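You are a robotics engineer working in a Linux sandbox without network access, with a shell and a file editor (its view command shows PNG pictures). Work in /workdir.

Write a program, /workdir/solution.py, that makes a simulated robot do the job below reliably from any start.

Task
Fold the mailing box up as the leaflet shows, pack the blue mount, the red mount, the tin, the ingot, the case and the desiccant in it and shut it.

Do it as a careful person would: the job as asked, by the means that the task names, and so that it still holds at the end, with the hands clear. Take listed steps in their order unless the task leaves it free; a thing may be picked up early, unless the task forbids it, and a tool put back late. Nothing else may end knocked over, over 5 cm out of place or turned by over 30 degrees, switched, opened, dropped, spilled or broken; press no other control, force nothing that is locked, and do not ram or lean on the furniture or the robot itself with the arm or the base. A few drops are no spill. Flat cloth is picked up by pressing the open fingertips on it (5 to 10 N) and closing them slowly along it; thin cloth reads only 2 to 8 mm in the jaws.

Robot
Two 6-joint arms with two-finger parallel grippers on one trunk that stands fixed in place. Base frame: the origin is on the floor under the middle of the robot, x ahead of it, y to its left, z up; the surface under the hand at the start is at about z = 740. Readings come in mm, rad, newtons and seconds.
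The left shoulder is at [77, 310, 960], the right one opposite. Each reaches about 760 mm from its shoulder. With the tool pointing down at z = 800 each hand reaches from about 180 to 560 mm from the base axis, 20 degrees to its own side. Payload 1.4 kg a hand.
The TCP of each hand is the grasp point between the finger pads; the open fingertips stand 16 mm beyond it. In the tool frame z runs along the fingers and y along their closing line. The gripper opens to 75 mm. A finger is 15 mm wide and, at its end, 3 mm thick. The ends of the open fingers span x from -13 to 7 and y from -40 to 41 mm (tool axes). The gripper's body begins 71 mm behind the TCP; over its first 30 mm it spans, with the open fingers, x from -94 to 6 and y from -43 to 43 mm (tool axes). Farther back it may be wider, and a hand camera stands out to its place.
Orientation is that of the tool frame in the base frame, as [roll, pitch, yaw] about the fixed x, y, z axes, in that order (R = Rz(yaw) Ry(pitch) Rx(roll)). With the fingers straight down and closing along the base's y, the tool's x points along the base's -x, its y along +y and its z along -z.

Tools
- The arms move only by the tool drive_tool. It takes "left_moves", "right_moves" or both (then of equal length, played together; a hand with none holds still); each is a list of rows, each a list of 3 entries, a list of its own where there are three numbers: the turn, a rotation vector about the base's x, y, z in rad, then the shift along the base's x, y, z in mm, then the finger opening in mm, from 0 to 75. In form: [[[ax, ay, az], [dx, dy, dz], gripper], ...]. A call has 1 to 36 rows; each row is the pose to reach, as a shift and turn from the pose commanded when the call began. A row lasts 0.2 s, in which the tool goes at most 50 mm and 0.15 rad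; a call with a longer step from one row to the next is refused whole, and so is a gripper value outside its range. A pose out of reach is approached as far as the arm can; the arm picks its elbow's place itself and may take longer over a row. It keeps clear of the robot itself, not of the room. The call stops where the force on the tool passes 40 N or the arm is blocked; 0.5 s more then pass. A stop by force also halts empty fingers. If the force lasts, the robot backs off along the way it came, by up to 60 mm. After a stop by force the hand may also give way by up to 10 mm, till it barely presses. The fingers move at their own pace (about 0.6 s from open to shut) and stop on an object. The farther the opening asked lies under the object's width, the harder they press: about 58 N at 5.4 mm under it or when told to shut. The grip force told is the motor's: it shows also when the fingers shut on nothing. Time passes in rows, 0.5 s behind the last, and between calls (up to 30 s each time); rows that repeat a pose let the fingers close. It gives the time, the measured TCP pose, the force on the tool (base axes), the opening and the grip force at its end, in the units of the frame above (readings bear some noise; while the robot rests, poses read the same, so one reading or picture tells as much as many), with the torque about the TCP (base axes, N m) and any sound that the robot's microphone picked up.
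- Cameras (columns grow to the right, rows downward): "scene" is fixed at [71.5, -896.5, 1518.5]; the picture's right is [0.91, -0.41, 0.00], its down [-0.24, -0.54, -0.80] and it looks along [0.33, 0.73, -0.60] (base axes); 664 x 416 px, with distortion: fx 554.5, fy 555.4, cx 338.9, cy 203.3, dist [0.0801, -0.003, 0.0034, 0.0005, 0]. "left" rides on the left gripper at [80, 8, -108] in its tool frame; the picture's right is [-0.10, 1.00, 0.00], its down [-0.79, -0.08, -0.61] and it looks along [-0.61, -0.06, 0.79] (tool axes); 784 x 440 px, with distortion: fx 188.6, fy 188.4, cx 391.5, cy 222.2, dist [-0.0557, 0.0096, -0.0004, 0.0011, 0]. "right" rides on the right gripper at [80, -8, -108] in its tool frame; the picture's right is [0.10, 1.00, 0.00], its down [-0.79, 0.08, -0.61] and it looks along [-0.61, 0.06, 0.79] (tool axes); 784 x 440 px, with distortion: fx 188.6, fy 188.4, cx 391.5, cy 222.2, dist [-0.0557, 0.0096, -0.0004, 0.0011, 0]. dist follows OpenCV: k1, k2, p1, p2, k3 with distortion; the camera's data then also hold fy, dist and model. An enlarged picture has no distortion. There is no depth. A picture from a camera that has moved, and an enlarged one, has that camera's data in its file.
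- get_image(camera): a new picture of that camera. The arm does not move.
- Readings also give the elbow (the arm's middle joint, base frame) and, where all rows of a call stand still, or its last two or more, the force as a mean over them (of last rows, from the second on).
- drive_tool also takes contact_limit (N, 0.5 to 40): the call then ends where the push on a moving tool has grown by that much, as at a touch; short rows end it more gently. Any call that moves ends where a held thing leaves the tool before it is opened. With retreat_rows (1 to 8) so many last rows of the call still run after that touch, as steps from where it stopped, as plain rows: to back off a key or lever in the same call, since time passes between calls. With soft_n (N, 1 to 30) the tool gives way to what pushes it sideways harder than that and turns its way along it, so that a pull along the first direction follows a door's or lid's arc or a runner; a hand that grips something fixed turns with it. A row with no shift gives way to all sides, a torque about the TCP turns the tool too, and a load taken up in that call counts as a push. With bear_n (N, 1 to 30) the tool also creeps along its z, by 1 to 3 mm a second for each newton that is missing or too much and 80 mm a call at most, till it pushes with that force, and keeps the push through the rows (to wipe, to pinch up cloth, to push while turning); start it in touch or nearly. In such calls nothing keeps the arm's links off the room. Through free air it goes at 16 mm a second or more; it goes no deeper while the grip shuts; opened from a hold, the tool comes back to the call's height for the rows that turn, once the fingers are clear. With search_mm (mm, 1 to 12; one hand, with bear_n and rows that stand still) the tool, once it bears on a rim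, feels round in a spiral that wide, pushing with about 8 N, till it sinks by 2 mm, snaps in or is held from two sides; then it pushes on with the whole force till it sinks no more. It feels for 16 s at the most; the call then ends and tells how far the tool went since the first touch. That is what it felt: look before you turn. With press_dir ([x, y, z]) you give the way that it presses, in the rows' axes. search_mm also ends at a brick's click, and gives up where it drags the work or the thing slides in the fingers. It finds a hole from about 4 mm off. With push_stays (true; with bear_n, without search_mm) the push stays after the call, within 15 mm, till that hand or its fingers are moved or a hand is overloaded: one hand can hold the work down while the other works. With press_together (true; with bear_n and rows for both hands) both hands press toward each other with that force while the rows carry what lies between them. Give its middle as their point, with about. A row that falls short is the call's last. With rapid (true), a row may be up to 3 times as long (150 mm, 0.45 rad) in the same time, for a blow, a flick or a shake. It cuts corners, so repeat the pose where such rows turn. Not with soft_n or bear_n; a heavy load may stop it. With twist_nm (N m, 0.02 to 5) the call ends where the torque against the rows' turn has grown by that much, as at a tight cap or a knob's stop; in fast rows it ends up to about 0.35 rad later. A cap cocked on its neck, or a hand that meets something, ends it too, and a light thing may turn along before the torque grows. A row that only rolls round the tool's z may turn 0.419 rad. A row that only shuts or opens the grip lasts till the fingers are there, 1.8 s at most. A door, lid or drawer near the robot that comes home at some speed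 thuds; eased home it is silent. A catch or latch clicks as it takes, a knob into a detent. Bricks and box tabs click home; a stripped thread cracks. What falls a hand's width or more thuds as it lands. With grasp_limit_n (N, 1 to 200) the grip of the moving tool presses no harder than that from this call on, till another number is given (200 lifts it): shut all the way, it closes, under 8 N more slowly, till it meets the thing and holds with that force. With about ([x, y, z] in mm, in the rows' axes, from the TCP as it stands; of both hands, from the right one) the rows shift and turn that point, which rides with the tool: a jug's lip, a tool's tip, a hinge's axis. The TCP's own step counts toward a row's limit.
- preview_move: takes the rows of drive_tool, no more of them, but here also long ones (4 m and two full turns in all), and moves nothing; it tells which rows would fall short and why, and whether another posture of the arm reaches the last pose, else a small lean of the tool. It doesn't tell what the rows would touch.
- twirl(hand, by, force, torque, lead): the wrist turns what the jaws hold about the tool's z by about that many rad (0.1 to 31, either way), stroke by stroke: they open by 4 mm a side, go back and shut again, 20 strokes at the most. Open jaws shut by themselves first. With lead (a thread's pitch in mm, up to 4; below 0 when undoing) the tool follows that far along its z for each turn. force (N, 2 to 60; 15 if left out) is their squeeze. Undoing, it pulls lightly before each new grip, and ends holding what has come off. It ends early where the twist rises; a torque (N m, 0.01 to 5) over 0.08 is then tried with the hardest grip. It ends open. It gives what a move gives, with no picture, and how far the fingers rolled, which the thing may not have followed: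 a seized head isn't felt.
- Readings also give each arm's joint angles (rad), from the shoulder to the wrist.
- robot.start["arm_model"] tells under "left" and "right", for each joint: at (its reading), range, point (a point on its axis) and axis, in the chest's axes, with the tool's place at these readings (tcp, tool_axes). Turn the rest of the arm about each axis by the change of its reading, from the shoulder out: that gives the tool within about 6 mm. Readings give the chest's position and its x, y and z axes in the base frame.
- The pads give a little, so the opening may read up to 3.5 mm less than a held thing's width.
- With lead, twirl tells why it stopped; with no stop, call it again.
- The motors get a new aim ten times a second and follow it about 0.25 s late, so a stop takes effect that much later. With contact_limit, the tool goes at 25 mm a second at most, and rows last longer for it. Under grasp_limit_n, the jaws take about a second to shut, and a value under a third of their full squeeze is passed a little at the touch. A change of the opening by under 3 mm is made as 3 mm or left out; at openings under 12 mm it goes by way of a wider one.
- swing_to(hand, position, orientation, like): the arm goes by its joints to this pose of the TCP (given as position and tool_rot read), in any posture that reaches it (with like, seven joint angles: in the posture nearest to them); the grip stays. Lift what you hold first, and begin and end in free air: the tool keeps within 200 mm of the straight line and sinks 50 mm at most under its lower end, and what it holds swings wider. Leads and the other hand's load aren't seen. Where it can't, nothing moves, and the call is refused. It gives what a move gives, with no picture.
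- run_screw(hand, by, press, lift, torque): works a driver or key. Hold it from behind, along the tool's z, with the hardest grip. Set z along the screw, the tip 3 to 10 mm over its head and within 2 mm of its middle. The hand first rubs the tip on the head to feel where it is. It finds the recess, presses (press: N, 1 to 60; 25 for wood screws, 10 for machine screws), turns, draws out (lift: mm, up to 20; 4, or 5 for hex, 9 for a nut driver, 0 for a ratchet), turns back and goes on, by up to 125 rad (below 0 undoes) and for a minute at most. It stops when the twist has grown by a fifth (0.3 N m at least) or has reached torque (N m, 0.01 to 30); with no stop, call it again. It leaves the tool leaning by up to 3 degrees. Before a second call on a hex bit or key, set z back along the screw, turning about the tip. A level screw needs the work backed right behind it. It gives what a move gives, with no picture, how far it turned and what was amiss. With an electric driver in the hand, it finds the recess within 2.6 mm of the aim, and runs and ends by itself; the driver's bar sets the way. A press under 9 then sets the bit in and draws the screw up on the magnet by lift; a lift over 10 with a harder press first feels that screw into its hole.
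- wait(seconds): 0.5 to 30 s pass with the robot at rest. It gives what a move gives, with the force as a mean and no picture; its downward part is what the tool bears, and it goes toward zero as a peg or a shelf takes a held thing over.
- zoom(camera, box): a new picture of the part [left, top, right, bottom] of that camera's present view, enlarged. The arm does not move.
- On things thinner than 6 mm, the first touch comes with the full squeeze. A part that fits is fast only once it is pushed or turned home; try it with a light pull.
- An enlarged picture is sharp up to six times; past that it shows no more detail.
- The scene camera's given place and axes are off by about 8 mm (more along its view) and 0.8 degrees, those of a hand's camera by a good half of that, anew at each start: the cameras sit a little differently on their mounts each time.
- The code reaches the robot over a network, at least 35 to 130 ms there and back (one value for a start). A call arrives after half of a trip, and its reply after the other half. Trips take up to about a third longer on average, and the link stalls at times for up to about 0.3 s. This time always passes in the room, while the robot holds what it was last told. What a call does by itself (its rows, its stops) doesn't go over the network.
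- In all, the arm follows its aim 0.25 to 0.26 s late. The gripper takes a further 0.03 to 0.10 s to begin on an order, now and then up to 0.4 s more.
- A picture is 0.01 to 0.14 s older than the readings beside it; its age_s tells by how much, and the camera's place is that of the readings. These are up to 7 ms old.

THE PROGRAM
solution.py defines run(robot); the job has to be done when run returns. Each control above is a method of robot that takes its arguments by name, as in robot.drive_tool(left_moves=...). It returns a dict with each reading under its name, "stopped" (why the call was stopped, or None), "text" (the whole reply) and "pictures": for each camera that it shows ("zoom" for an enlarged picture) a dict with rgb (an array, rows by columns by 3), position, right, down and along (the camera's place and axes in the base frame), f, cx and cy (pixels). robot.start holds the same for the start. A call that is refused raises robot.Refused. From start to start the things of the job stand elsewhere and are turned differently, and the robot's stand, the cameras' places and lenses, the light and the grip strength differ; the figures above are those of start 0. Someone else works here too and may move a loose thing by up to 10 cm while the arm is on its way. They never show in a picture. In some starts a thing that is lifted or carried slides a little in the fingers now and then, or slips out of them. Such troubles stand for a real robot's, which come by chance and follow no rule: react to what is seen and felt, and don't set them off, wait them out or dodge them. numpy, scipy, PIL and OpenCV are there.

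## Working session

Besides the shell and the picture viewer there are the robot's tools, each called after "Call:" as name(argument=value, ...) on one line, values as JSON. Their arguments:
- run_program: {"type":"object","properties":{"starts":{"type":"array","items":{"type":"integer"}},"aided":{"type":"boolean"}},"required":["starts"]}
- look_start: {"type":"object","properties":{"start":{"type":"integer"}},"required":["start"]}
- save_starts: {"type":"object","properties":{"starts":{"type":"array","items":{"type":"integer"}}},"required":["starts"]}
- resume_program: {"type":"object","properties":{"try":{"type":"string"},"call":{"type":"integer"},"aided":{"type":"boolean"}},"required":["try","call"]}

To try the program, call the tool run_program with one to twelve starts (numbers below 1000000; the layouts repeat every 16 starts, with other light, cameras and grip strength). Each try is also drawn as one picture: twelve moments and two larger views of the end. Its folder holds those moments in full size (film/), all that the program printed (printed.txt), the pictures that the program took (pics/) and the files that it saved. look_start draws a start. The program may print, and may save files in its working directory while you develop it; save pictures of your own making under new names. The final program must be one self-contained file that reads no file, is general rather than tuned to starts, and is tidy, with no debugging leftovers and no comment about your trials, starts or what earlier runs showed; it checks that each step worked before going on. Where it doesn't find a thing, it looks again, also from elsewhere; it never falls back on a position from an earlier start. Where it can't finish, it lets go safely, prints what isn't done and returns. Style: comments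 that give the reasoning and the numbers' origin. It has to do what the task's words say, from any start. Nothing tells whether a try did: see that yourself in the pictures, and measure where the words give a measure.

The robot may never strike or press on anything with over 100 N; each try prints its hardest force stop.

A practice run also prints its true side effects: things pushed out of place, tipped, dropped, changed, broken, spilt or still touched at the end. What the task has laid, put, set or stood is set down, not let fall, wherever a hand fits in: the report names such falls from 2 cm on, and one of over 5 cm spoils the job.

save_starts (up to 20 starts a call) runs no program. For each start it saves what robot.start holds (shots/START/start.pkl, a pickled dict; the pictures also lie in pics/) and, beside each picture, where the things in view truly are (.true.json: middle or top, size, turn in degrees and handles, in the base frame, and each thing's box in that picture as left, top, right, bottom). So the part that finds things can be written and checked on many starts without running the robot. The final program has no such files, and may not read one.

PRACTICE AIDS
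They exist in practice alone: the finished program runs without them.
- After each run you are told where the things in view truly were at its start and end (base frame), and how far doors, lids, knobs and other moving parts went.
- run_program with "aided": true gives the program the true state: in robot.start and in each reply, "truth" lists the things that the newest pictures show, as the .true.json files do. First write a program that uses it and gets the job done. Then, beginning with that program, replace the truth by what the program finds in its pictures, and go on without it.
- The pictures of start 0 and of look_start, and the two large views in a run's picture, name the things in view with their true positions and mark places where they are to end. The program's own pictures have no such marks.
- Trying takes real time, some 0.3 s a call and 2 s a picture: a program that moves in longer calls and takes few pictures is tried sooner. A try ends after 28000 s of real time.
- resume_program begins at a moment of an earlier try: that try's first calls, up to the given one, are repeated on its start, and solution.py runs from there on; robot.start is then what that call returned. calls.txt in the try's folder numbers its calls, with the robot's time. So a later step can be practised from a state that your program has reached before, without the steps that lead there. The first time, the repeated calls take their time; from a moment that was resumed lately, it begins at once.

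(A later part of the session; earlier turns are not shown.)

```bash
cd /workdir && cat src/e_job.py src/g_fold.py src/h_steps.py src/z_run.py
```

```text
# ---------------------------------------------------------------- what the robot knows

# Fingertip x, y and height over the table, camera side, lean and lean side. The poses turn all
# joints widely, keep the blank in view and stay clear of the leaflet and of the robot itself.
GAUGING = {
    'left': [(370, 170, 200, 180, 0, 0), (310, 320, 80, 250, 50, 60), (290, 310, 90, 250, 45, 60),
             (360, 160, 160, 90, 40, 240), (380, 140, 180, 80, 40, 240), (440, 390, 90, 140, 50, 150),
             (360, 260, 90, 120, 50, 120), (440, 410, 160, 160, 45, 120), (310, 300, 180, 220, 50, 150),
             (370, 120, 80, 230, 35, 210), (440, 50, 80, 250, 50, 210), (380, 30, 160, 200, 0, 120)],
    'right': [(320, 50, 160, 160, 25, 150), (320, 60, 170, 220, 40, 180), (440, 50, 170, 210, 25, 180),
              (400, -20, 160, 270, 45, 300), (320, -50, 120, 270, 50, 300), (350, -70, 90, 240, 50, 240),
              (400, -80, 90, 170, 55, 240), (390, -10, 90, 110, 50, 270), (300, 60, 140, 130, 45, 240),
              (360, -100, 100, 120, 45, 300), (310, -100, 90, 150, 45, 330)]}
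RESTS = {'left': (330, 450, 210, 190, 0, 0), 'right': (330, -300, 210, 180, 0, 0)}
FINGER_ENDS = np.array([[4.6, -39.6, 16], [4.6, 39.6, 16]])  # the corners that a hand's camera sees topmost


def stance(x, y, height, *orientation):
    return put(upright(*orientation), (x, y, TABLE + height))


class Job:
    """The robot and what it has seen."""

    def __init__(self, robot):
        self.rig = Rig(robot)
        self.left, self.right = self.rig.left, self.rig.right
        self.box = Box(on_table(420, 170))  # the middle of the search for it
        self.items = make_items()
        self.table = None  # the table's top on the map
        self.far = self.leaflet_end = None  # x of the leaflet's foot, and y of its right end
        self.offset = 0.0  # along x, of all places at which the box is worked on

    def view(self, arm, pose=None):
        if pose is not None:
            self.travel(arm, pose)
        return View(self.rig.call('get_image', camera=arm.name)['pictures'][arm.name], arm.eye())

    def lifted(self, pose):
        """A pose of the base frame, raised if need be till the fingertips clear the box."""
        return shift(0, 0, max(0, self.box.corners()[:, 2].max() + 28 - apply(pose, TIP)[2])) @ pose

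    def rise(self, arm):
        here = arm.pose(arm.aim)
        if gap(here, self.lifted(here))[0] > 8:
            self.rig.move(arm, inv(self.rig.frame) @ self.lifted(here))

    def travel(self, arm, pose, opening=None):
        """Goes over the box to a pose of the base frame."""
        self.rise(arm)
        self.rig.swing(arm, self.lifted(pose), opening)
        if gap(pose, self.lifted(pose))[0] > 1:
            self.rig.move(arm, inv(self.rig.frame) @ pose, mm=22)

    def approach(self, arm, pose, opening):
        self.travel(arm, self.rig.frame @ pose, opening)

    def let_go(self):
        """Frees whatever the hands hold or press, and draws them back along the fingers and up."""
        for arm in (self.right, self.left):
            arm.give_in()
            if apply(arm.pose(), TIP)[2] < self.box.corners()[:, 2].max() + 20:
                with contextlib.suppress(Failed):
                    self.rig.grip(arm, min(arm.width + 16, 75), grasp_limit_n=200)
                    self.rig.move(arm, self.rig.where(arm) @ shift(0, 0, -45), mm=15)
                with contextlib.suppress(Failed):
                    self.rise(arm)

    def rest(self, arm):
        self.travel(arm, stance(*RESTS[arm.name]), 75)

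    def spot(self, x, y, yaw=0.0):
        return on_table(x + self.offset, y, yaw)

    def settle(self, pose):
        self.box.pose = self.rig.frame = pose

    def look(self, *hinges, middle=(0, 20), arms=None):
        """Measures the box anew. The named hinges may have moved far since it was last seen."""
        views = []
        for dx, dy, side in ((50, 0, 180), (0, 70, 250), (0, -70, 130)):
            x, y, _ = apply(self.box.pose, (*middle, 0))
            for arm in arms or [self.left]:
                if arm is self.left:
                    views.append(self.view(arm, stance(min(x + dx, self.far - 70), y + dy, 185, side, 8, 180)))
                else:
                    views.append(self.view(arm, stance(x + dy, min(y - 190, -20) - dx, 140, 230, 25, 240)))
            if track(views, self.box, hinges):
                self.settle(self.box.pose)
                return views
        raise Failed('the box is not to be made out')


def track(views, box, hinges):
    """Fits the box to the views, and tells whether they bear the result out."""
    poses = [view.pose for view in views]
    raised = [any(abs(box.angles[link]) > 5 for link in lineage(name)) for name in HINGES]
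    doubt = np.r_[20, 20, 10, np.where(np.isin(HINGES, hinges), 10, np.where(raised, 3, 0.3))]
    for reach, swing, mm, degrees in ((16, 6, 4, 1.5), (120, 42, 10, 6)):
        trial = Box(box.pose, box.angles)
        for view, pose in zip(views, poses):
            view.pose = pose
        search(views, trial, reach, swing, mm, degrees)
        still = np.r_[doubt[:3], np.full(len(HINGES), 0.01)]
        refine(views, trial, still, (0.01, 0.01), (8, 5, 3) if mm < 5 else (14, 8, 5, 3))
        for name in hinges:
            expected, scores = box.angles[name], {}
            for angle in np.arange(*PANELS[name].span, 3.0):
                trial.angles[name] = angle
                found, seen = evidence(views, trial, reach=2)
                scores[angle] = found - 0.5 * seen - 0.05 * abs(angle - expected)
            trial.angles[name] = max(scores, key=scores.get)
        refine(views, trial, doubt, (0.15, 0.8), (5, 3, 2, 2))
        found, seen = evidence(views, trial)
        if found > 80 and found > 0.75 * seen:
            box.pose, box.angles = trial.pose, trial.angles
            return True
    return False


def finger_pixels(views, mount):
    """Where the ends of the open fingers are in a hand's pictures."""
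    bright = np.percentile([view.rgb[150:270, :, 0] for view in views], 75, axis=0).astype(np.float32)
    views[0].pose, pixels = mount, []
    for column, row in views[0].project(FINGER_ENDS)[0].astype(int):
        patch = cv2.resize(bright[row - 172:row - 128, column - 22:column + 22], None, fx=4, fy=4)
        rows, columns = np.nonzero(patch <= (np.percentile(patch, 3) + np.median(patch[:30])) / 2)
        top = np.array([columns[rows < rows.min() + 8].mean(), rows.min()])
        pixels.append((top + 0.5) / 4 - 22.5 + (column, row))
    return np.array(pixels)


def fit_arm(arm, box, sightings, box_doubt, rounds, fingers=None):
    """Fits the arm's errors to camera poses measured against the blank; gives each one's miss."""
    def misses(x):
        blank = on_table(*x[22:])
        rows = [white @ nudge_of(inv(blank @ pose) @ arm.eye(q, x[:22])) for q, pose, white, _ in sightings]
        if fingers is not None:
            view = sightings[0][3]
            view.pose = arm.mount @ nudge(x[16:22])
            rows.append(np.r_[(view.project(FINGER_ENDS)[0] - fingers).ravel() / 0.6, 0, 0])
        return np.array(rows)

    x, usual = np.r_[arm.errors, box.place], np.r_[USUAL_ERRORS, box.place]
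    prior = np.r_[ERROR_SPREAD, [box_doubt] * 3] ** -2.0
    for _ in range(rounds):
        miss, step = misses(x), np.zeros(25)
        J = np.stack([(misses(x + 0.01 * e) - miss) * 100 for e in np.eye(25)], -1)
        for scale in (np.inf, 12, 6, 4):
            weight = 1 / (1 + ((miss + J @ step) ** 2).sum(1) / scale ** 2)
            step = -np.linalg.solve(np.einsum('n,nij,nik->jk', weight, J, J) + np.diag(prior),
                                    np.einsum('n,nij,ni->j', weight, J, miss) + prior * (x - usual))
        x = x + step
    arm.errors, box.pose = x[:22], on_table(*x[22:])
    return np.linalg.norm(misses(x), axis=1)[:len(sightings)]


def sight_blank(view, box, lost):
    """The camera's pose in the frame of the flat blank and its weighting, if the blank is seen."""
    blank = Box(box.pose)
    search([view], blank, *((176, 180, 16, 7.5) if lost else (48, 10, 8, 2.5)))
    if lost:
        box.pose = blank.pose
    spread = refine([view], blank, np.full(3 + len(HINGES), 0.01), (5, 30), (24, 18, 12, 8, 5, 3, 2, 2))
    found, seen = evidence([view], blank)
    if found > 110 and found > 0.8 * seen:
        # The arm does not come to rest twice alike: that adds about 0.08 degrees and 0.5 mm.
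        spread = 0.5 * spread[-6:, -6:] + np.diag(np.repeat([0.08, 0.5], 3) ** 2)
        return inv(blank.pose) @ view.pose, np.linalg.inv(np.linalg.cholesky(spread))
    return None


def gauge_arm(job, arm):
    """Measures an arm's errors against the flat blank. The left arm also fixes where that lies."""
    sightings, box_doubt = [], 50 if arm is job.left else 0.01
    for pose in GAUGING[arm.name]:
        view = job.view(arm, stance(*pose))
        seen = sight_blank(view, job.box, lost=arm is job.left and not sightings)
        if seen:
            sightings.append((arm.joints, *seen, view))
            fit_arm(arm, job.box, sightings, box_doubt, 1)
    job.rest(arm)
    if len(sightings) < 7:
        return None
    views = [sighting[3] for sighting in sightings]
    good = fit_arm(arm, job.box, sightings, box_doubt, 2, finger_pixels(views, arm.mount)) < 7
    for q, _, _, view in sightings:
        view.pose = arm.eye(q)
    return views if good.sum() >= max(7, len(good) - 2) else None


def gauge(job):
    """Finds the blank, the errors of both arms, and how much room the table has."""
    job.rest(job.right)
    for _ in range(3):
        views = gauge_arm(job, job.left)
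        more = views and gauge_arm(job, job.right)
        if more:
            measure_room(job, views + more)
            before = job.box.place
            job.look()
            if np.abs(job.box.place - before).max() < 7:  # else it was moved meanwhile
                return
    raise Failed('the blank was not seen well enough to gauge the arms')


def measure_room(job, views):
    """The table's near edge and the leaflet's foot bound the strip in which the box is folded."""
    wood, _ = chart(views, 'wood', 0)
    local = apply(inv(job.box.pose), grid(MAP_X, MAP_Y, TABLE))
    blank = np.any([panel.covers(local, 6) for panel in PANELS.values()], axis=0)
    strip = (MAP_Y > -200) & (MAP_Y < 450)
    top = cv2.medianBlur(((wood > 0.5) | blank).astype(np.uint8), 5)
    top = cv2.morphologyEx(top, cv2.MORPH_CLOSE, disc(36))[:, strip] > 0  # closes over the things
    middle = np.searchsorted(MAP_X, 420)
    near = np.percentile(MAP_X[top.argmax(0)], 70)
    ends = np.where(top[middle:].all(0), MAP_X[-1], MAP_X[middle + top[middle:].argmin(0)])
    job.far = np.percentile(ends[MAP_Y[strip] > 50], 15)
    # The places are laid out for a strip that holds at least x from 335 to 545.
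    job.offset = np.clip(max(near - 335, 0) + min(job.far - 545, 0), -40, 40)
    job.near = near
    job.leaflet_end = MAP_Y[strip][np.argmax(ends < job.far + 80)] - 15
# ---------------------------------------------------------------- ways to handle card

def spring_back(top):
    """The angle that a crease keeps when it has been held at `top` for 5 s; measured."""
    return (top - 13) / 1.5


def pinch(name, along, out, slant, flip):
    """The tool on the flat blank with a panel between its fingers, which come from its free edge.

    `along` and `out` place the fingertips from the hinge's middle. `slant` turns the tool in the
    panel's plane, and `flip` (1 or -1) tells to which side the camera stands.
    """
    panel = PANELS[name]
    way = -(cos(slant) * panel.out + sin(slant) * panel.along)
    return put(pointing(way, flip * np.cross(Z, way)), panel.hinge + along * panel.along + out * panel.out)


def repeat(job, what, hinges, done, act, tries=4, **look):
    """Acts and looks till a step is done."""
    for _ in range(tries):
        if done():
            return
        try:
            act()
        except Failed:
            job.let_go()
        job.look(*hinges, **look)
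    if not done():
        raise Failed(what)


def drag(job, way):
    """Shifts the flat blank under a lightly pressed fingertip. It can't be turned like that."""
    rig, arm, start = job.rig, job.left, job.box.pose
    middle, goal = apply(start, (0, 0, CARD)), shift(*way) @ start
    leans = [put(upright(180, lean, 180), middle) for lean in (0, 10, 20, 30)]
    press = inv(start) @ next((pose for pose in leans if arm.solve(shift(0, 0, 60) @ pose)[1] < 1), leans[-1])
    job.approach(arm, shift(0, 0, 15) @ press, 0)
    rig.move(arm, [press, press], push=[None, -3 * Z], mm=6)
    pull = 2.5 * unit(way @ start[:3, :3])  # against the friction of card on wood
    rig.move(arm, inv(start) @ goal @ press, push=pull - 3 * Z, mm=12)
    rig.move(arm, shift(0, 0, 30) @ rig.where(arm), mm=15)
    job.settle(goal)


def bring(job, goal, mm, degrees):
    """Sees to it that the box is near a pose; it is carried there by a side that is up."""
    def there():
        far, angle = gap(job.box.pose, goal)
        return far < mm and np.degrees(angle) < degrees

    def act():
        if job.box.angles['near side'] > 60:
            held = grab(job, 'near side', -10, 24, 0, 1)
        else:
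            held = grab(job, 'far side', 10, 24, -20, -1)
        carry(job, held, goal)
        release(job, job.left, held)

    repeat(job, 'the box could not be brought to its place', [], there, act, 3)


def carry(job, held, goal):
    """Moves the box over the table by the panel that the left hand holds at the pose `held`."""
    job.rig.move(job.left, [held, inv(job.box.pose) @ goal @ held], mm=15, rad=0.06)
    job.settle(goal)


def clamp(job, arm, poses, opening=0):
    """Shuts the fingers on a panel. Card reads about 1.4 mm, nothing reads 0."""
    job.rig.move(arm, poses, opening, rest=3)
    if arm.width < 0.5:
        raise Failed('no card is in the fingers')


def release(job, arm, pose):
    job.rig.move(arm, pose, 25, rest=1)
    job.rig.move(arm, pose @ shift(0, 0, -50))


def fork(job, name, along, flip):
    """Bends up a panel that lies too flat to be pinched.

    One finger stands on the card inside the crease, the other closes on the panel's edge from
    the table. The hand then leans about the first finger, and the second lifts the edge.
    """
    rig, arm, panel = job.rig, job.left, PANELS[name]
    angle = max(job.box.angles[name], 0)

    def inner(opening):
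        return finger(-np.sign(tool(0, 0, 0)[:3, 1] @ panel.out) * opening / 2)

    def tool(lean, point, height):
        return put((folded(name, {name: 90 + lean}) @ pinch(name, 0, 0, 0, flip))[:3, :3], pivot + height * Z, point * np.ones(3))

    pivot = panel.hinge + along * panel.along + (panel.length * cos(angle) + 6 - 75) * panel.out + CARD / 2 * Z
    point = inner(75)
    job.approach(arm, tool(-4, point, 20 + panel.length * sin(angle)), 75)
    rig.move(arm, [tool(-4, point, 0)] * 2, push=[-2 * Z, -2 * Z], point=point, mm=12)
    rig.move(arm, tool(-4, point, 0), push=-24 * Z, point=point, mm=10, rad=0.03)
    for rest in (8, 0, 0, 0, 0):
        before = arm.width
        rig.grip(arm, 0, rest, grasp_limit_n=10)
        if before - arm.width < 1:
            break
    pivot, point = pivot + (75 - arm.width) / 2 * panel.out, inner(arm.width)
    rig.move(arm, tool(30, point, 0), push=-24 * Z, point=point, rad=0.08, rest=10)
    point = inner(arm.width)
    rig.move(arm, tool(30, point, 0), 75, push=-3 * Z, point=point, rest=2, grasp_limit_n=200)
    rig.move(arm, tool(15, point, 50))


def scoop(job, name, along, slant, flip):
    """Pinches a half raised panel from above: the closing outer finger stands it upright.

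    Gives how far from the hinge the fingertips hold it.
    """
    rig, arm, panel = job.rig, job.left, PANELS[name]
    angle, low = job.box.angles[name], 7.5 * sin(abs(slant))
    reach, rise = panel.length * cos(angle), panel.length * sin(angle) - CARD / 2
    tool = folded(name, {name: 90}) @ pinch(name, along, 0, slant, flip)

    def at(out, height):
        return shift(*(out * panel.out + (height + low - CARD / 2) * Z)) @ tool

    job.approach(arm, at(reach / 2, rise + 20), reach + 16)
    rig.move(arm, at(reach / 2, CARD), push=-2 * Z, mm=12)
    # The hand rises as it shuts, so that the panel's edge stays at one height on the finger.
    widths = [share * reach for share in (1, 0.75, 0.5, 0.3)]
    edges = [panel.length * unit(np.array([width, rise])) for width in widths]
    way = [at(out - width / 2, height - rise + 0.5) for (out, height), width in zip(edges, widths)]
    clamp(job, arm, way + [at(8, edges[-1][1] - rise + 3.5)] * 2, widths + [0, 0])
    return rig.tip(arm)[2] - CARD / 2


def grab(job, name, along, out, slant, flip):
    """Pinches a panel that stands more or less upright; gives the tool's pose."""
    held = folded(name, {name: min(90, job.box.angles[name] + 4)}) @ pinch(name, along, out, slant, flip)
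    job.approach(job.left, held @ shift(0, 0, -55), 30)
    job.rig.move(job.left, held, mm=20)
    clamp(job, job.left, held)
    return held


def stand_up(job, name, along, slant, flip, top, lean_at, end_at):
    """One move toward raising a side, a wing or the flap, as its present angle allows."""
    rig, arm, angle = job.rig, job.left, job.box.angles[name]
    if angle < 22:
        fork(job, name, 10, flip)
        job.box.angles[name] = angle + 10
        return
    if angle < 58:
        out = scoop(job, name, along, slant, flip)
    else:
        out = PANELS[name].length - 26
        grab(job, name, along, out, slant, flip)

    def at(angle):
        return folded(name, {name: angle}) @ pinch(name, along, out, slant, flip)

    carry(job, at(90), lean_at)
    rig.move(arm, [at(a) for a in np.linspace(90, top, 5)], push=-2 * Z, rad=0.08)
    rig.wait(6)
    job.box.angles[name] = rest = spring_back(top)
    rig.move(arm, [at(a) for a in np.linspace(top, rest, 5)[1:]], push=-Z, rad=0.1)
    carry(job, at(rest), end_at)
    release(job, arm, at(rest))


def hold(job, arm, place, R, force):
    """Holds the box down with the shut fingers of one hand."""
    pose = put(R, (*place, CARD))
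    job.approach(arm, shift(0, 0, 15) @ pose, 0)
    job.rig.move(arm, [pose, pose], push=[-2 * Z, -force * Z], mm=8)


def unhold(job, arm):
    job.rig.move(arm, shift(0, 0, 30) @ job.rig.where(arm), mm=20)


def turn_ear(job, side, end):
    """Pinches an ear from above and turns it inward, well past square."""
    rig, arm, name = job.rig, job.left, f'{side} {end} ear'
    s, flip = 1 if side == 'far' else -1, 1 if end == 'front' else -1
    now, stand = job.box.angles[name], min(86, job.box.angles[side + ' side'] + 4)

    def at(angle):
        return folded(name, {side + ' side': stand, name: angle}) @ pinch(name, 5 * s, 42, 90 * s, flip)

    first = max(now, 20 if end == 'front' else 0)  # the wrist's roll does not reach a straight front ear
    over = shift(*0.7 * (apply(at(now), TIP) - apply(at(first), TIP))) @ at(first)
    job.approach(arm, shift(0, 0, 50) @ over, 36)
    rig.move(arm, over, mm=20)
    clamp(job, arm, at(first))
    rig.move(arm, [at(a) for a in np.linspace(first, 147, 9)[1:]], rad=0.13)
    rig.wait(5)
    job.box.angles[name] = rest = spring_back(147)
    rig.move(arm, [at(a) for a in np.linspace(147, rest, 4)[1:]], rad=0.13)
    release(job, arm, at(rest))


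def tipped(wall, angle):
    """The box's tray, tipped up about the hinge of its front or back wall."""
    return inv(folded(wall, {wall: angle}))
# ---------------------------------------------------------------- the leaflet's steps

def lack(job):
    """The shift that the flat blank needs for the left hand to work on its far side."""
    x, y, _ = apply(job.box.pose, (120, 10, 0))
    goal = np.clip(y, 90, 330)
    reach = job.left.points[0, 0] + np.sqrt(445 ** 2 - (goal - job.left.points[0, 1]) ** 2)
    return np.array([np.clip(x, 420, min(reach, job.far - 55)) - x, goal - y, 0])


def fold_far_side(job):
    def act():
        if job.box.angles['far side'] < 58 and np.linalg.norm(lack(job)) > 16:
            drag(job, lack(job))
        else:
            stand_up(job, 'far side', 20, 0, -1, 149, job.spot(370, 187), job.spot(420, 187))

    job.look()
    repeat(job, 'the far side is not up', ['far side'], lambda: job.box.angles['far side'] > 82, act, 14)


def fold_near_side(job):
    def act():
        bring(job, job.spot(420, 187), 25, 12)
        stand_up(job, 'near side', -40, 30, 1, 149, job.spot(385, 160, 27), job.spot(380, 166))

    repeat(job, 'the near side is not up', ['near side'], lambda: job.box.angles['near side'] > 82, act, 10)


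def fold_front_ears(job):
    for side, u, holder in (('near', 60, upright(180, 45, -85)), ('far', -60, upright(155, 45, -100))):
        def act():
            bring(job, job.spot(380, 166), 20, 6)
            hold(job, job.right, (u, -165), holder, 8)
            turn_ear(job, side, 'front')
            unhold(job, job.right)
            job.rest(job.right)

        name = side + ' front ear'
        repeat(job, f'the {name} is not folded', [name], lambda: job.box.angles[name] > 74, act)


def crease_front_wall(job):
    """Tips the tray over the front wall, which then stands off the table far enough for a finger."""
    def act():
        held = grab(job, 'near side', -35, 22, 32, 1)
        carry(job, held, job.spot(400, 170))
        job.rig.move(job.left, [tipped('front wall', a) @ held for a in np.linspace(0, 55, 7)], push=-2 * Z, rad=0.08)
        job.rig.wait(4)
        job.rig.move(job.left, [tipped('front wall', a) @ held for a in np.linspace(55, 0, 5)[1:]], rad=0.1)
        job.box.angles['front wall'] = spring_back(55)
        carry(job, held, job.spot(400, 135))
        release(job, job.left, held)

    repeat(job, 'the front wall is not creased', ['front wall'], lambda: job.box.angles['front wall'] > 19, act)
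# ---------------------------------------------------------------- the job

STEPS = [gauge, clear_way, fold_far_side, fold_near_side, fold_front_ears, crease_front_wall]
```

```bash
cd /workdir && cat src/c_sight.py src/d_things.py src/f_carry.py
```

```text
# ---------------------------------------------------------------- seeing

def grid(xs, ys, z):
    return np.stack(np.meshgrid(xs, ys, [z], indexing='ij'), -1)[:, :, 0]


class View:
    """A picture with the pose of its camera."""

    def __init__(self, picture, pose):
        self.pose = pose
        self.focal = np.array([picture['f'], picture.get('fy', picture['f'])])
        self.centre = np.array([picture['cx'], picture['cy']])
        self.lens = picture.get('dist', np.zeros(5))
        self.rgb = cv2.GaussianBlur(picture['rgb'].astype(np.float32), (0, 0), 0.7)
        red, green, blue = np.moveaxis(self.rgb, 2, 0)
        # The light's colour differs, so the wood sets the scale: of what is seen of the table's
        # middle, it is the part with the least blue.
        colours = self.sample(self.rgb, grid(np.arange(340, 560, 5), np.arange(-270, 520, 5), TABLE))
        colours = colours[colours[..., 0] > 45]
        self.wood = np.array([150.0, 113, 82])
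        if len(colours) > 200:
            blueness = colours[:, 2] / colours[:, 0]
            self.wood = np.median(colours[blueness < 1.22 * np.percentile(blueness, 12)], 0)
        # Paleness is 0 on wood and on cut edges, and about 1 on well lit card.
        self.pale = (blue - self.wood[2] / self.wood[0] * red) / (0.45 * self.wood[0])
        # The hands are dark and grey; edges near them don't count.
        dark = ((self.rgb.max(2) < 0.48 * self.wood[0]) & (self.pale > 0.3 * red / self.wood[0])
                & (np.maximum(green, blue) < 1.4 * red + 6)).astype(np.uint8)
        self.dark = cv2.dilate(cv2.morphologyEx(dark, cv2.MORPH_OPEN, np.ones((5, 5))), np.ones((7, 7)))
        # 1 where it looks like card, -1 where like wood, else 0.
        self.card = np.clip(self.pale / (red + 8) * self.wood[0] * 4 - 1.2, -1, 1) * (self.dark == 0)

    def project(self, points):
        """Pixels of points, and whether they are in the picture."""
        local = (points - self.pose[:3, 3]) @ self.pose[:3, :3]
        depth = np.maximum(local[..., 2], 1.0)
        x, y = local[..., 0] / depth, local[..., 1] / depth
        k1, k2, p1, p2, k3 = self.lens
        r2 = np.minimum(x * x + y * y, 25)
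        gain = 1 + r2 * (k1 + r2 * (k2 + r2 * k3))
        pixels = self.centre + self.focal * np.stack([x * gain + 2 * p1 * x * y + p2 * (r2 + 2 * x * x),
                                                      y * gain + 2 * p2 * x * y + p1 * (r2 + 2 * y * y)], -1)
        inside = (pixels > 3).all(-1) & (pixels < np.array(self.rgb.shape[1::-1]) - 4).all(-1)
        return pixels, inside & (local[..., 2] > 20) & (r2 < 5)

    def sample(self, image, points):
        """The values of an image at points of the room; 0 outside the picture."""
        pixels, inside = self.project(points)
        column, row = np.moveaxis(np.where(inside[..., None], pixels + 0.5, 0).astype(int), -1, 0)
        return (image[row, column].T * inside.T).T

    def plan(self, points):
        """The colours at a grid of points of the room, and where they can be seen."""
        pixels, inside = self.project(points)
        pixels = pixels.astype(np.float32)
        clear = cv2.remap(self.dark, pixels, None, cv2.INTER_NEAREST) == 0
        return cv2.remap(self.rgb, pixels, None, cv2.INTER_LINEAR), inside & clear

    def steps(self, points, out, along, reach):
        """Looks across each edge for the step from pale to brown, up to `reach` pixels off.

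        Gives each edge's pixel and outward direction, the step's offset and height, and whether
        the place can be seen at all.
        """
        pixels, inside = self.project(points)
        way = self.project(points + along)[0] - pixels
        across = unit(np.c_[way[:, 1], -way[:, 0]] + 1e-9)
        across *= np.sign(((self.project(points + out)[0] - pixels) * across).sum(1))[:, None]
        offsets = np.arange(-reach - 1.5, reach + 1.6, 0.5)
        line = (pixels[:, None] + offsets[:, None] * across[:, None]).astype(np.float32)
        pale = cv2.remap(self.pale, line[..., 0], line[..., 1], cv2.INTER_LINEAR, borderMode=cv2.BORDER_REPLICATE)
        clear = cv2.remap(self.dark, line[..., 0], line[..., 1], cv2.INTER_NEAREST)[:, 2:-2] == 0
        drop, offsets = (pale[:, :-4] - pale[:, 4:]) * clear, offsets[2:-2]
        best = 1 + (drop * (1 - 0.5 * (offsets / (reach + 1)) ** 2))[:, 1:-1].argmax(1)
        a, b, c = (drop[np.arange(len(best)), best + i] for i in (-1, 0, 1))
        peak = offsets[best] + 0.25 * np.clip((a - c) / np.minimum(a - 2 * b + c, -1e-6), -1, 1)
        return pixels, across, peak, b, inside & clear[:, len(offsets) // 2]


STEP = 0.1  # the least drop of paleness over two pixels that counts as an edge


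def evidence(views, box, chosen=slice(None), reach=1.5):
    """How many rim points lie on an edge of the pictures, and how many should."""
    found = expected = 0
    for view in views:
        points, out, along, _ = box.edges(view.pose[:3, 3], chosen)
        if len(points):
            *_, height, visible = view.steps(points, out, along, reach)
            found += np.clip(height[visible] / STEP - 0.5, 0, 1).sum()
            expected += visible.sum()
    return found, expected


def refine(views, box, doubt, camera_doubt, reaches):
    """Moves the box, its hinges and the cameras till the rim points lie on the pictures' edges.

    `doubt` is the standard deviation of x, y, yaw and each hinge, `camera_doubt` that of a
    camera's turn and shift. Gives the covariance of these and of each camera's six numbers.
    """
    first = 3 + len(HINGES)
    prior = np.r_[doubt, np.tile(np.repeat(camera_doubt, 3), len(views))] ** -2.0
    moved = np.zeros(len(prior))
    for reach in reaches:
        frames, rows, misses = box.frames()[1:], [np.zeros((0, len(prior)))], [[]]
        pivots = np.array([apply(M, PANELS[name].hinge) for M, name in zip(frames, HINGES)])
        axes = np.array([M[:3, :3] @ PANELS[name].axis for M, name in zip(frames, HINGES)])
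        for i, view in enumerate(views):
            eye, R = view.pose[:3, 3], view.pose[:3, :3]
            points, out, along, panel = box.edges(eye)
            if not len(points):
                continue
            pixels, across, offset, height, visible = view.steps(points, out, along, reach)
            # How many pixels an edge moves outward when its point moves by 1 mm along each axis.
            slope = np.column_stack([((view.project(points + 0.1 * axis)[0] - pixels) * across).sum(1) * 10
                                     for axis in (X, Y, Z)])
            J = np.zeros((len(points), len(prior)))
            J[:, :2] = slope[:, :2]
            J[:, 2] = np.radians((np.cross(Z, points - box.pose[:3, 3]) * slope).sum(1))
            swings = np.cross(axes, points[:, None] - pivots)
            J[:, 3:first] = np.radians((swings * slope[:, None]).sum(2)) * MOVED_BY[panel]
            J[:, first + 6 * i:first + 6 * i + 6] = -np.c_[np.radians(np.cross(points - eye, slope) @ R), slope @ R]
            rows.append(J[visible & (height > STEP)])
            misses.append(offset[visible & (height > STEP)])
        J, miss, step = np.vstack(rows), np.concatenate(misses), np.zeros(len(prior))
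        # Neighbouring points err alike, so each counts as if it were good to 1 pixel only.
        for scale in np.geomspace(reach, max(0.5, reach / 5), 5):
            weight = 1 / (1 + ((miss - J @ step) / scale) ** 2)
            knowledge = (J.T * weight) @ J + np.diag(prior)
            step = np.linalg.solve(knowledge, (J.T * weight) @ miss - prior * moved)
        moved += step
        box.pose = on_table(*(box.place + step[:3]))
        for name, change in zip(HINGES, step[3:first]):
            box.angles[name] += change
        for view, six in zip(views, step[first:].reshape(-1, 6)):
            view.pose = view.pose @ nudge(six)
    return np.linalg.inv(knowledge)


def search(views, box, reach, swing, mm=10.0, degrees=5.0):
    """Tries poses round the present one for that with most card inside its rim and wood outside."""
    shifts = np.array(list(itertools.product(np.arange(-reach, reach + 1, mm), repeat=2)))
    yaws = np.arange(-swing, swing + 0.1, degrees)
    score = np.zeros((len(yaws), len(shifts)))
    for view in views:
        points, out, _, _ = box.edges(view.pose[:3, 3], slice(0, None, 3))
        free = np.isinf(box.hits(view.pose[:3, 3], points + 1.2 * mm * out).min(0))
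        for sign in (-1, 1):
            spots = (points + sign * 1.2 * mm * out)[free]
            for i, yaw in enumerate(yaws):
                turned = apply(about(box.pose[:3, 3], turn(Z, yaw)), spots)
                score[i] -= sign * view.sample(view.card, turned + np.c_[shifts, 0 * shifts[:, 0]][:, None]).sum(1)
    i, j = np.unravel_index(score.argmax(), score.shape)
    box.pose = on_table(*(box.place + [*shifts[j], yaws[i]]))
# ---------------------------------------------------------------- the things on the table

def ramp(value, zero, one):
    return np.clip((value - zero) / (one - zero), 0, 1)


def likeness(view, rgb, colour):
    """How much pixels look like a colour, from 0 to 1.

    Colours are taken relative to the wood, which frees them of the light's. Glare and labels
    only draw a colour toward grey, so its hue round the grey point is what tells it.
    """
    red, green, blue = np.moveaxis(np.log((rgb + 6) / (view.wood + 6)), -1, 0)
    a, b = red - green, blue - green
    hue, strength = np.degrees(np.arctan2(b - 0.23, a + 0.23)), np.hypot(a + 0.23, b - 0.23)
    if colour == 'wood':
        return ramp(np.hypot(a, b), 0.19, 0.12)
    if colour == 'silver':
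        return ramp(strength, 0.19, 0.11) * ramp(green, -0.2, 0.1)
    if colour == 'copper':  # nearly the wood's hue, but redder; its sides are dark
        return ramp(a, 0.05, 0.12) * ramp(np.abs(hue + 37), 20, 15) * ramp(red, -0.45, -0.2)
    middle, width, least = {'blue': (115, 45, 0.15), 'green': (222, 32, 0.15), 'yellow': (283, 18, 0.45),
                            'red': (354, 15, 0.2)}[colour]
    return ramp(np.abs(wrap(hue - middle)), width, 0.7 * width) * ramp(strength, least, least + 0.12)


CELL = 3.0  # of the table's map, which covers what the hands can reach
MAP_X, MAP_Y = np.arange(100, 820, CELL), np.arange(-600, 620, CELL)


def chart(views, colour, height):
    """A map of a colour at a height over the table, and where any view shows it."""
    points = grid(MAP_X, MAP_Y, TABLE + height)
    total = weights = 1e-9
    for view in views:
        rgb, seen = view.plan(points)
        steep = unit(view.pose[:3, 3] - points)[..., 2]
        weight = seen * ramp(steep, 0.35, 0.9)  # flat views mix tops and sides
        total, weights = total + weight * likeness(view, rgb, colour), weights + weight
    return np.where(weights > 0.05, total / weights, 0), weights > 0.05


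def disc(radius):
    return cv2.getStructuringElement(cv2.MORPH_ELLIPSE, (2 * int(radius / CELL) + 1,) * 2)


class Item:
    """One of the things to pack. Its pose lies on its underside, x along its length."""

    def __init__(self, name, colour, size, slot):
        self.name, self.colour, self.slot = name, colour, slot
        self.length, self.width, self.height = size
        self.round = self.length == self.width
        self.pose = None
        self.packed = False

    def outline(self):
        """Points round the top and their outward directions."""
        if self.round:
            out = np.array([[cos(a), sin(a)] for a in range(0, 360, 10)])
            return out * self.length / 2, out
        half, spots = np.array([self.length, self.width]) / 2, np.linspace(-0.85, 0.85, 9)
        out = np.repeat([[1, 0], [0, 1], [-1, 0], [0, -1]], 9, axis=0)
        return (out + out[:, ::-1] * np.tile(spots, 4)[:, None]) * half, out

    def distance(self, points, pose=None):
        """How far points of the room are from the item."""
        local = apply(inv(self.pose if pose is None else pose), points)
        if self.round:
            side = np.hypot(local[..., 0], local[..., 1]) - self.length / 2
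        else:
            side = np.maximum(np.abs(local[..., 0]) - self.length / 2, np.abs(local[..., 1]) - self.width / 2)
        return np.maximum(side, local[..., 2] - self.height)

    def spots(self, views, allowed):
        """The three likeliest places on the map: patches of its colour with none of it round them."""
        image, seen = chart(views, self.colour, self.height)
        radius = (self.length + self.width) / 4

        def share(size):
            return [cv2.filter2D(layer.astype(np.float32), -1, disc(size)) for layer in (image, seen)]

        (inside, inside_seen), near, far = share(radius), share(radius + 7), share(radius + 19)
        score = (inside / np.maximum(inside_seen, 0.6 * disc(radius).sum())
                 - (far[0] - near[0]) / (far[1] - near[1] + 10)) * allowed
        for _ in range(3):
            i, j = np.unravel_index(score.argmax(), score.shape)
            if score[i, j] < 0.15:
                return
            yield MAP_X[i], MAP_Y[j]
            score[max(i - 12, 0):i + 13, max(j - 12, 0):j + 13] = 0

    def match(self, views, x, y, floor=0.0):
        """The pose near x, y at which the outline of the top lies best on edges, and how well."""
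        span, tries = np.arange(-50.0, 51), np.array(list(itertools.product(range(-12, 13), repeat=2)))
        yaws = [0] if self.round else np.arange(0, 180, 4)
        points, out = self.outline()
        score, count = np.zeros((2, len(yaws), len(tries)))
        for view in views:
            rgb, seen = view.plan(grid(x + span, y + span, TABLE + floor + self.height))
            if seen[25:-25, 25:-25].mean() < 0.6:
                continue
            colour, own = np.sqrt(rgb / view.wood), likeness(view, rgb, self.colour)
            for k, yaw in enumerate(yaws):
                inner, outer = (tuple(np.moveaxis(np.rint((points + d * out) @ turn(Z, yaw)[:2, :2].T)
                                                  .astype(int) + tries[:, None] + 50, -1, 0)) for d in (-2.5, 2.5))
                contrast = np.tanh(np.linalg.norm(colour[inner] - colour[outer], axis=-1) / 0.2)
                valid = seen[inner] & seen[outer]
                score[k] += (valid * contrast * (0.5 + 0.5 * own[inner])).sum(1)
                count[k] += valid.sum(1)
        score /= np.maximum(count, max(0.8 * count.max(), 30))
        k, j = np.unravel_index(score.argmax(), score.shape)
        return shift(0, 0, floor) @ on_table(*(tries[j] + [x, y]), yaws[k]), score[k, j]

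    def find(self, views, allowed):
        """Takes the pose from the views, if they show the item."""
        for x, y in self.spots(views, allowed):
            pose, quality = self.match(views, x, y)
            if quality > 0.5:
                self.pose = pose
                return True
        return False


def make_items():
    """In the order of packing: colour, size, and the slot's u, v and turn in the box."""
    return [Item('blue mount', 'blue', (40, 40, 18), (52, 44, 0)),
            Item('red mount', 'red', (40, 40, 18), (0, 44, 0)),
            Item('tin', 'silver', (48, 48, 20), (-52, 42, 0)),
            Item('ingot', 'copper', (50, 28, 17), (52, -26, 90)),
            Item('case', 'green', (56, 36, 19), (3, -24, 90)),
            Item('desiccant', 'yellow', (38, 38, 22), (-50, -28, 0))]
# ---------------------------------------------------------------- moving the things

SURVEY = [(320, -400, 190, 100, 0, 0), (470, -400, 190, 100, 10, 180), (470, -220, 190, 260, 10, 190),
          (320, -220, 190, 260, 0, 0), (320, -20, 190, 270, 0, 0), (460, -20, 190, 270, 15, 215)]
GRIP_HEIGHT = 6.0  # of the fingertips over the underside of what they hold


def hand_points():
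    """Points on the shut fingers and on the rest of the hand, and which way each moves on opening."""
    def block(low, high, step):
        return np.array(list(itertools.product(*[np.linspace(a, b, int((b - a) / step) + 2)
                                                 for a, b in zip(low, high)])))

    one = np.vstack([block((np.interp(-z, [-16, 5, 35, 62], [-7, -22, -45, -88]), 0, z),
                           (6, np.interp(-z, [-16, -3, 3, 15, 30, 50], [3, 6, 8, 12, 18, 26]), z + 0.1), 12)[::2]
                     for z in np.linspace(16, -66, 12)])
    body = np.vstack([block((-96, -44, -95), (8, 44, -71), 22), block((72, -21, -135), (100, 21, -100), 22),
                      block((-74, -30, -200), (-14, 30, -110), 35)])
    return np.vstack([one, one * (1, -1, 1), body]), np.r_[np.ones(len(one)), -np.ones(len(one)), np.zeros(len(body))]


HAND, HAND_SIDE = hand_points()


def room(job, tool, opening, item):
    """How near the hand at this pose comes to anything but the item, in mm."""
    points = apply(tool, HAND + np.outer(HAND_SIDE, Y) * opening / 2)
    x, y, z = points.T
    gaps = [z[HAND[:, 2] < -25].min() - TABLE - 8, np.maximum(x - 190, z - 905)[z > 830].min(initial=99),
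            np.maximum(job.far + 0.2 * (z - TABLE) - x, job.leaflet_end - y).min() - 15]
    gaps += [other.distance(points).min() for other in job.items if other is not item]
    for M, panel in zip(job.box.frames()[1:], list(PANELS.values())[1:]):
        local = apply(inv(M), points)
        outside = (local[:, :2] @ panel.walls.T - panel.limits).max(1)
        gaps.append(np.maximum(outside, np.abs(local[:, 2] - CARD / 2) - CARD / 2).min())
    return min(gaps)


def survey(job):
    """Finds the six things and the table's top."""
    views = [job.view(job.right, stance(*pose)) for pose in SURVEY]
    wood, _ = chart(views, 'wood', 0)
    if job.table is None:
        top = cv2.morphologyEx((wood > 0.5).astype(np.uint8), cv2.MORPH_OPEN, disc(9))
        job.table = cv2.morphologyEx(top, cv2.MORPH_CLOSE, disc(70)) > 0
    missing = [item for item in reversed(sorted(job.items, key=lambda item: item.colour != 'silver'))
               if not item.packed and not item.find(views, possible(job, item))]
    if missing:
        views += [job.view(job.right, stance(x + 30, y + 70, 150, 180, lean, side))
                  for x, y, _, _, lean, side in SURVEY]
        for item in missing:
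            if not item.find(views, possible(job, item)):
                raise Failed(f'the {item.name} is not to be found')


def possible(job, item):
    """Where on the map an item can be. Only the tin can be mixed up, with card and with labels."""
    if item.colour != 'silver':
        return cv2.dilate(job.table.astype(np.uint8), disc(30)) > 0
    points = grid(MAP_X, MAP_Y, TABLE)
    local = apply(inv(job.box.pose), points)
    others = [other.distance(points) > 12 for other in job.items if other is not item and other.pose is not None]
    flat = [panel.covers(local, 10) for name, panel in PANELS.items()
            if all(abs(job.box.angles[link]) < 45 for link in lineage(name))]
    return job.table & np.all(others, axis=0) & ~np.any(flat, axis=0)


def holds(job, item, grasp, poses, opening):
    """Of the item's poses, that at which the right hand is best off: its merit and the pose."""
    arm, best = job.right, (-np.inf, None)
    for pose in poses:
        tool = pose @ grasp
        twist = abs(wrap(heading(tool[:3, 0] * (1, 1, 0)) - heading(arm.points[0] - tool[:3, 3])))
        merit = min(room(job, tool, opening, item), 9) - twist / 60 if twist < 115 else -np.inf
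        if merit > best[0]:
            q, miss = arm.solve(tool)
            if max(miss, arm.solve(shift(0, 0, 65) @ tool, q)[1] - 4) < 1.5 and arm.margin(q) > 3:
                best = (merit, pose)
    return best


def alike(item, pose):
    return [pose @ rigid(turn(Z, angle)) for angle in range(0, 360, 15 if item.round else 180)]


def plan_grasp(job, item, goals):
    """The best way to bring an item to one of the goals: merit, grasp, width, start and goal."""
    best = (-np.inf,)
    ways = [(0, item.width)] if item.round else [(0, item.width), (90, item.length)]
    for (across, width), lean in itertools.product(ways, (0, 10, 20, 30, 40, 48, -10, -20, -30, -40, -50)):
        if best[0] > 18 - abs(lean) / 8:
            continue
        grasp = put(upright(across, lean, across), (0, 0, GRIP_HEIGHT + 6 * sin(abs(lean))), (-2, 0, 14))
        first, start = holds(job, item, grasp, alike(item, item.pose), min(width + 20, 75))
        if first + 9 - abs(lean) / 8 > best[0]:
            second, goal = holds(job, item, grasp, goals, width + 8)
            merit = first + second - abs(lean) / 8 - 3 * max(0, 4 - min(first, second))
            if merit > best[0]:
                best = (merit, grasp, width, start, goal)
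    return best


def spy(job, item, tool):
    """Looks for the item again from over a grasp, and tells whether it is still there."""
    before = item.pose
    views = [job.view(job.right, shift(0, 0, 75) @ tool @ shift(-25, 0, 0))]
    pose, quality = item.match(views, *before[:2, 3])
    if quality > 0.55 and np.linalg.norm(pose[:3, 3] - before[:3, 3]) < 8:
        item.pose = pose
        return item.round or abs(wrap(heading(pose[:3, 0]) - heading(before[:3, 0]), 180)) < 13
    job.rig.swing(job.right, shift(0, 0, 130) @ tool)
    survey(job)
    return False


def transfer(job, item, goals):
    """Takes an item to one of the goals with the right hand, and tells whether it got there."""
    rig, arm = job.rig, job.right
    merit, *plan = plan_grasp(job, item, goals)
    if not plan:
        raise Failed(f'the {item.name} is out of reach')
    grasp, width, start, goal = plan
    rig.grip(arm, 75, 0)
    if not spy(job, item, start @ grasp):
        return False
    start = min(alike(item, item.pose), key=lambda pose: gap(pose, start)[1])
    frame, rig.frame = rig.frame, np.eye(4)
    take, leave = start @ grasp, goal @ grasp
    try:
        rig.move(arm, shift(0, 0, 35) @ take, min(width + 20, 75))
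        rig.move(arm, take, mm=12)
        rig.grip(arm, 0, 3, grasp_limit_n=30)
        if abs(arm.width - width) > 6:
            raise Failed(f'the {item.name} is not in the fingers')
        # It is carried low, so that it would not fall far; it is only raised to pass the box.
        walls = job.box.corners()[:, 2].max() > TABLE + 20
        height = 62 if walls and start[1, 3] > job.box.pose[1, 3] - 160 else 34
        rig.move(arm, shift(0, 0, height) @ take, mm=15)
        if walls and goal[1, 3] > job.box.pose[1, 3] - 90:
            ahead = shift(0, job.box.pose[1, 3] - 140 - goal[1, 3], 0) @ leave
            rig.swing(arm, shift(0, 0, height) @ ahead)
            rig.move(arm, [shift(0, 0, 58) @ ahead, shift(0, 0, 58) @ leave], mm=25)
        else:
            rig.swing(arm, shift(0, 0, height) @ leave)
        rig.move(arm, shift(0, 0, 26) @ leave, mm=20)
        rig.steer(arm, shift(0, 0, 24) @ leave)
        rig.move(arm, shift(0, 0, -2) @ leave, mm=10)
        done = abs(arm.width - width) < 6
        item.pose = goal
    except Failed:
        done = False
    rig.grip(arm, min(width + (8 if done else 20), 75), 1, grasp_limit_n=200)
    rig.move(arm, shift(0, 0, max(0, TABLE + 85 - rig.tip(arm)[2])) @ arm.pose(), mm=25)
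    rig.frame = frame
    return done


def in_the_way(job, points, sweep):
    """Whether things at these points would be met by the blank or by the hands that fold it."""
    x, y = points[..., 0] - job.offset, points[..., 1]
    met = (y > -140) & (x > 250) & (x < 555)
    for pose in sweep:
        local = apply(inv(pose), points)
        met |= (np.abs(local[..., 0]) < 180) & (local[..., 1] > -175) | (np.abs(local[..., 0]) < 130) & (local[..., 1] > -225)
    return met


def parking(job, item, barred):
    """Free places for an item, the handiest first."""
    points = grid(MAP_X, MAP_Y, TABLE)
    edge = cv2.distanceTransform(job.table.astype(np.uint8), cv2.DIST_L2, 5) * CELL
    space = np.min([other.distance(points) for other in job.items if other is not item], axis=0)
    reach = np.linalg.norm((points - job.right.points[0])[..., :2], axis=-1)
    cost = (np.maximum(reach - 440, 0) + 3 * np.maximum(260 - reach, 0) + 6 * np.maximum(70 - space, 0)
            + 0.15 * np.linalg.norm(points - item.pose[:3, 3], axis=-1) + 3 * np.maximum(60 - edge, 0))
    cost[barred | (edge < 40) | (space < 42) | (points[..., 0] < 270)] = np.inf
    for _ in range(4):
        i, j = np.unravel_index(cost.argmin(), cost.shape)
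        if np.isfinite(cost[i, j]):
            facing = heading(points[i, j] - job.right.points[0])
            yield alike(item, on_table(MAP_X[i], MAP_Y[j], facing)) + alike(item, on_table(MAP_X[i], MAP_Y[j], facing + 90)) * (not item.round)
        cost[max(i - 10, 0):i + 11, max(j - 10, 0):j + 11] = np.inf


def clear_way(job):
    """Sets aside what lies where the box is to be folded."""
    job.rest(job.left)
    survey(job)
    drawn = shift(*lack(job)) @ job.box.pose
    sweep = [between(drawn, job.spot(370, 187), t, np.zeros(3)) for t in np.linspace(0, 1, 6)]
    sweep += [job.box.pose, job.spot(385, 160, 27)]
    barred = cv2.dilate(in_the_way(job, grid(MAP_X, MAP_Y, TABLE), sweep).astype(np.uint8), disc(12)) > 0
    for _ in range(16):
        blocking = [item for item in job.items if in_the_way(job, item.pose[:3, 3], sweep)]
        if not blocking:
            job.rest(job.right)
            return
        choices = [(plan_grasp(job, item, goals)[0], item, goals) for item in blocking
                   for goals in itertools.islice(parking(job, item, barred), 2)]
        if not choices:
            break
        _, item, goals = max(choices, key=lambda choice: choice[0])
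        if not transfer(job, item, goals):
            survey(job)
    raise Failed('no room could be made for folding')
```

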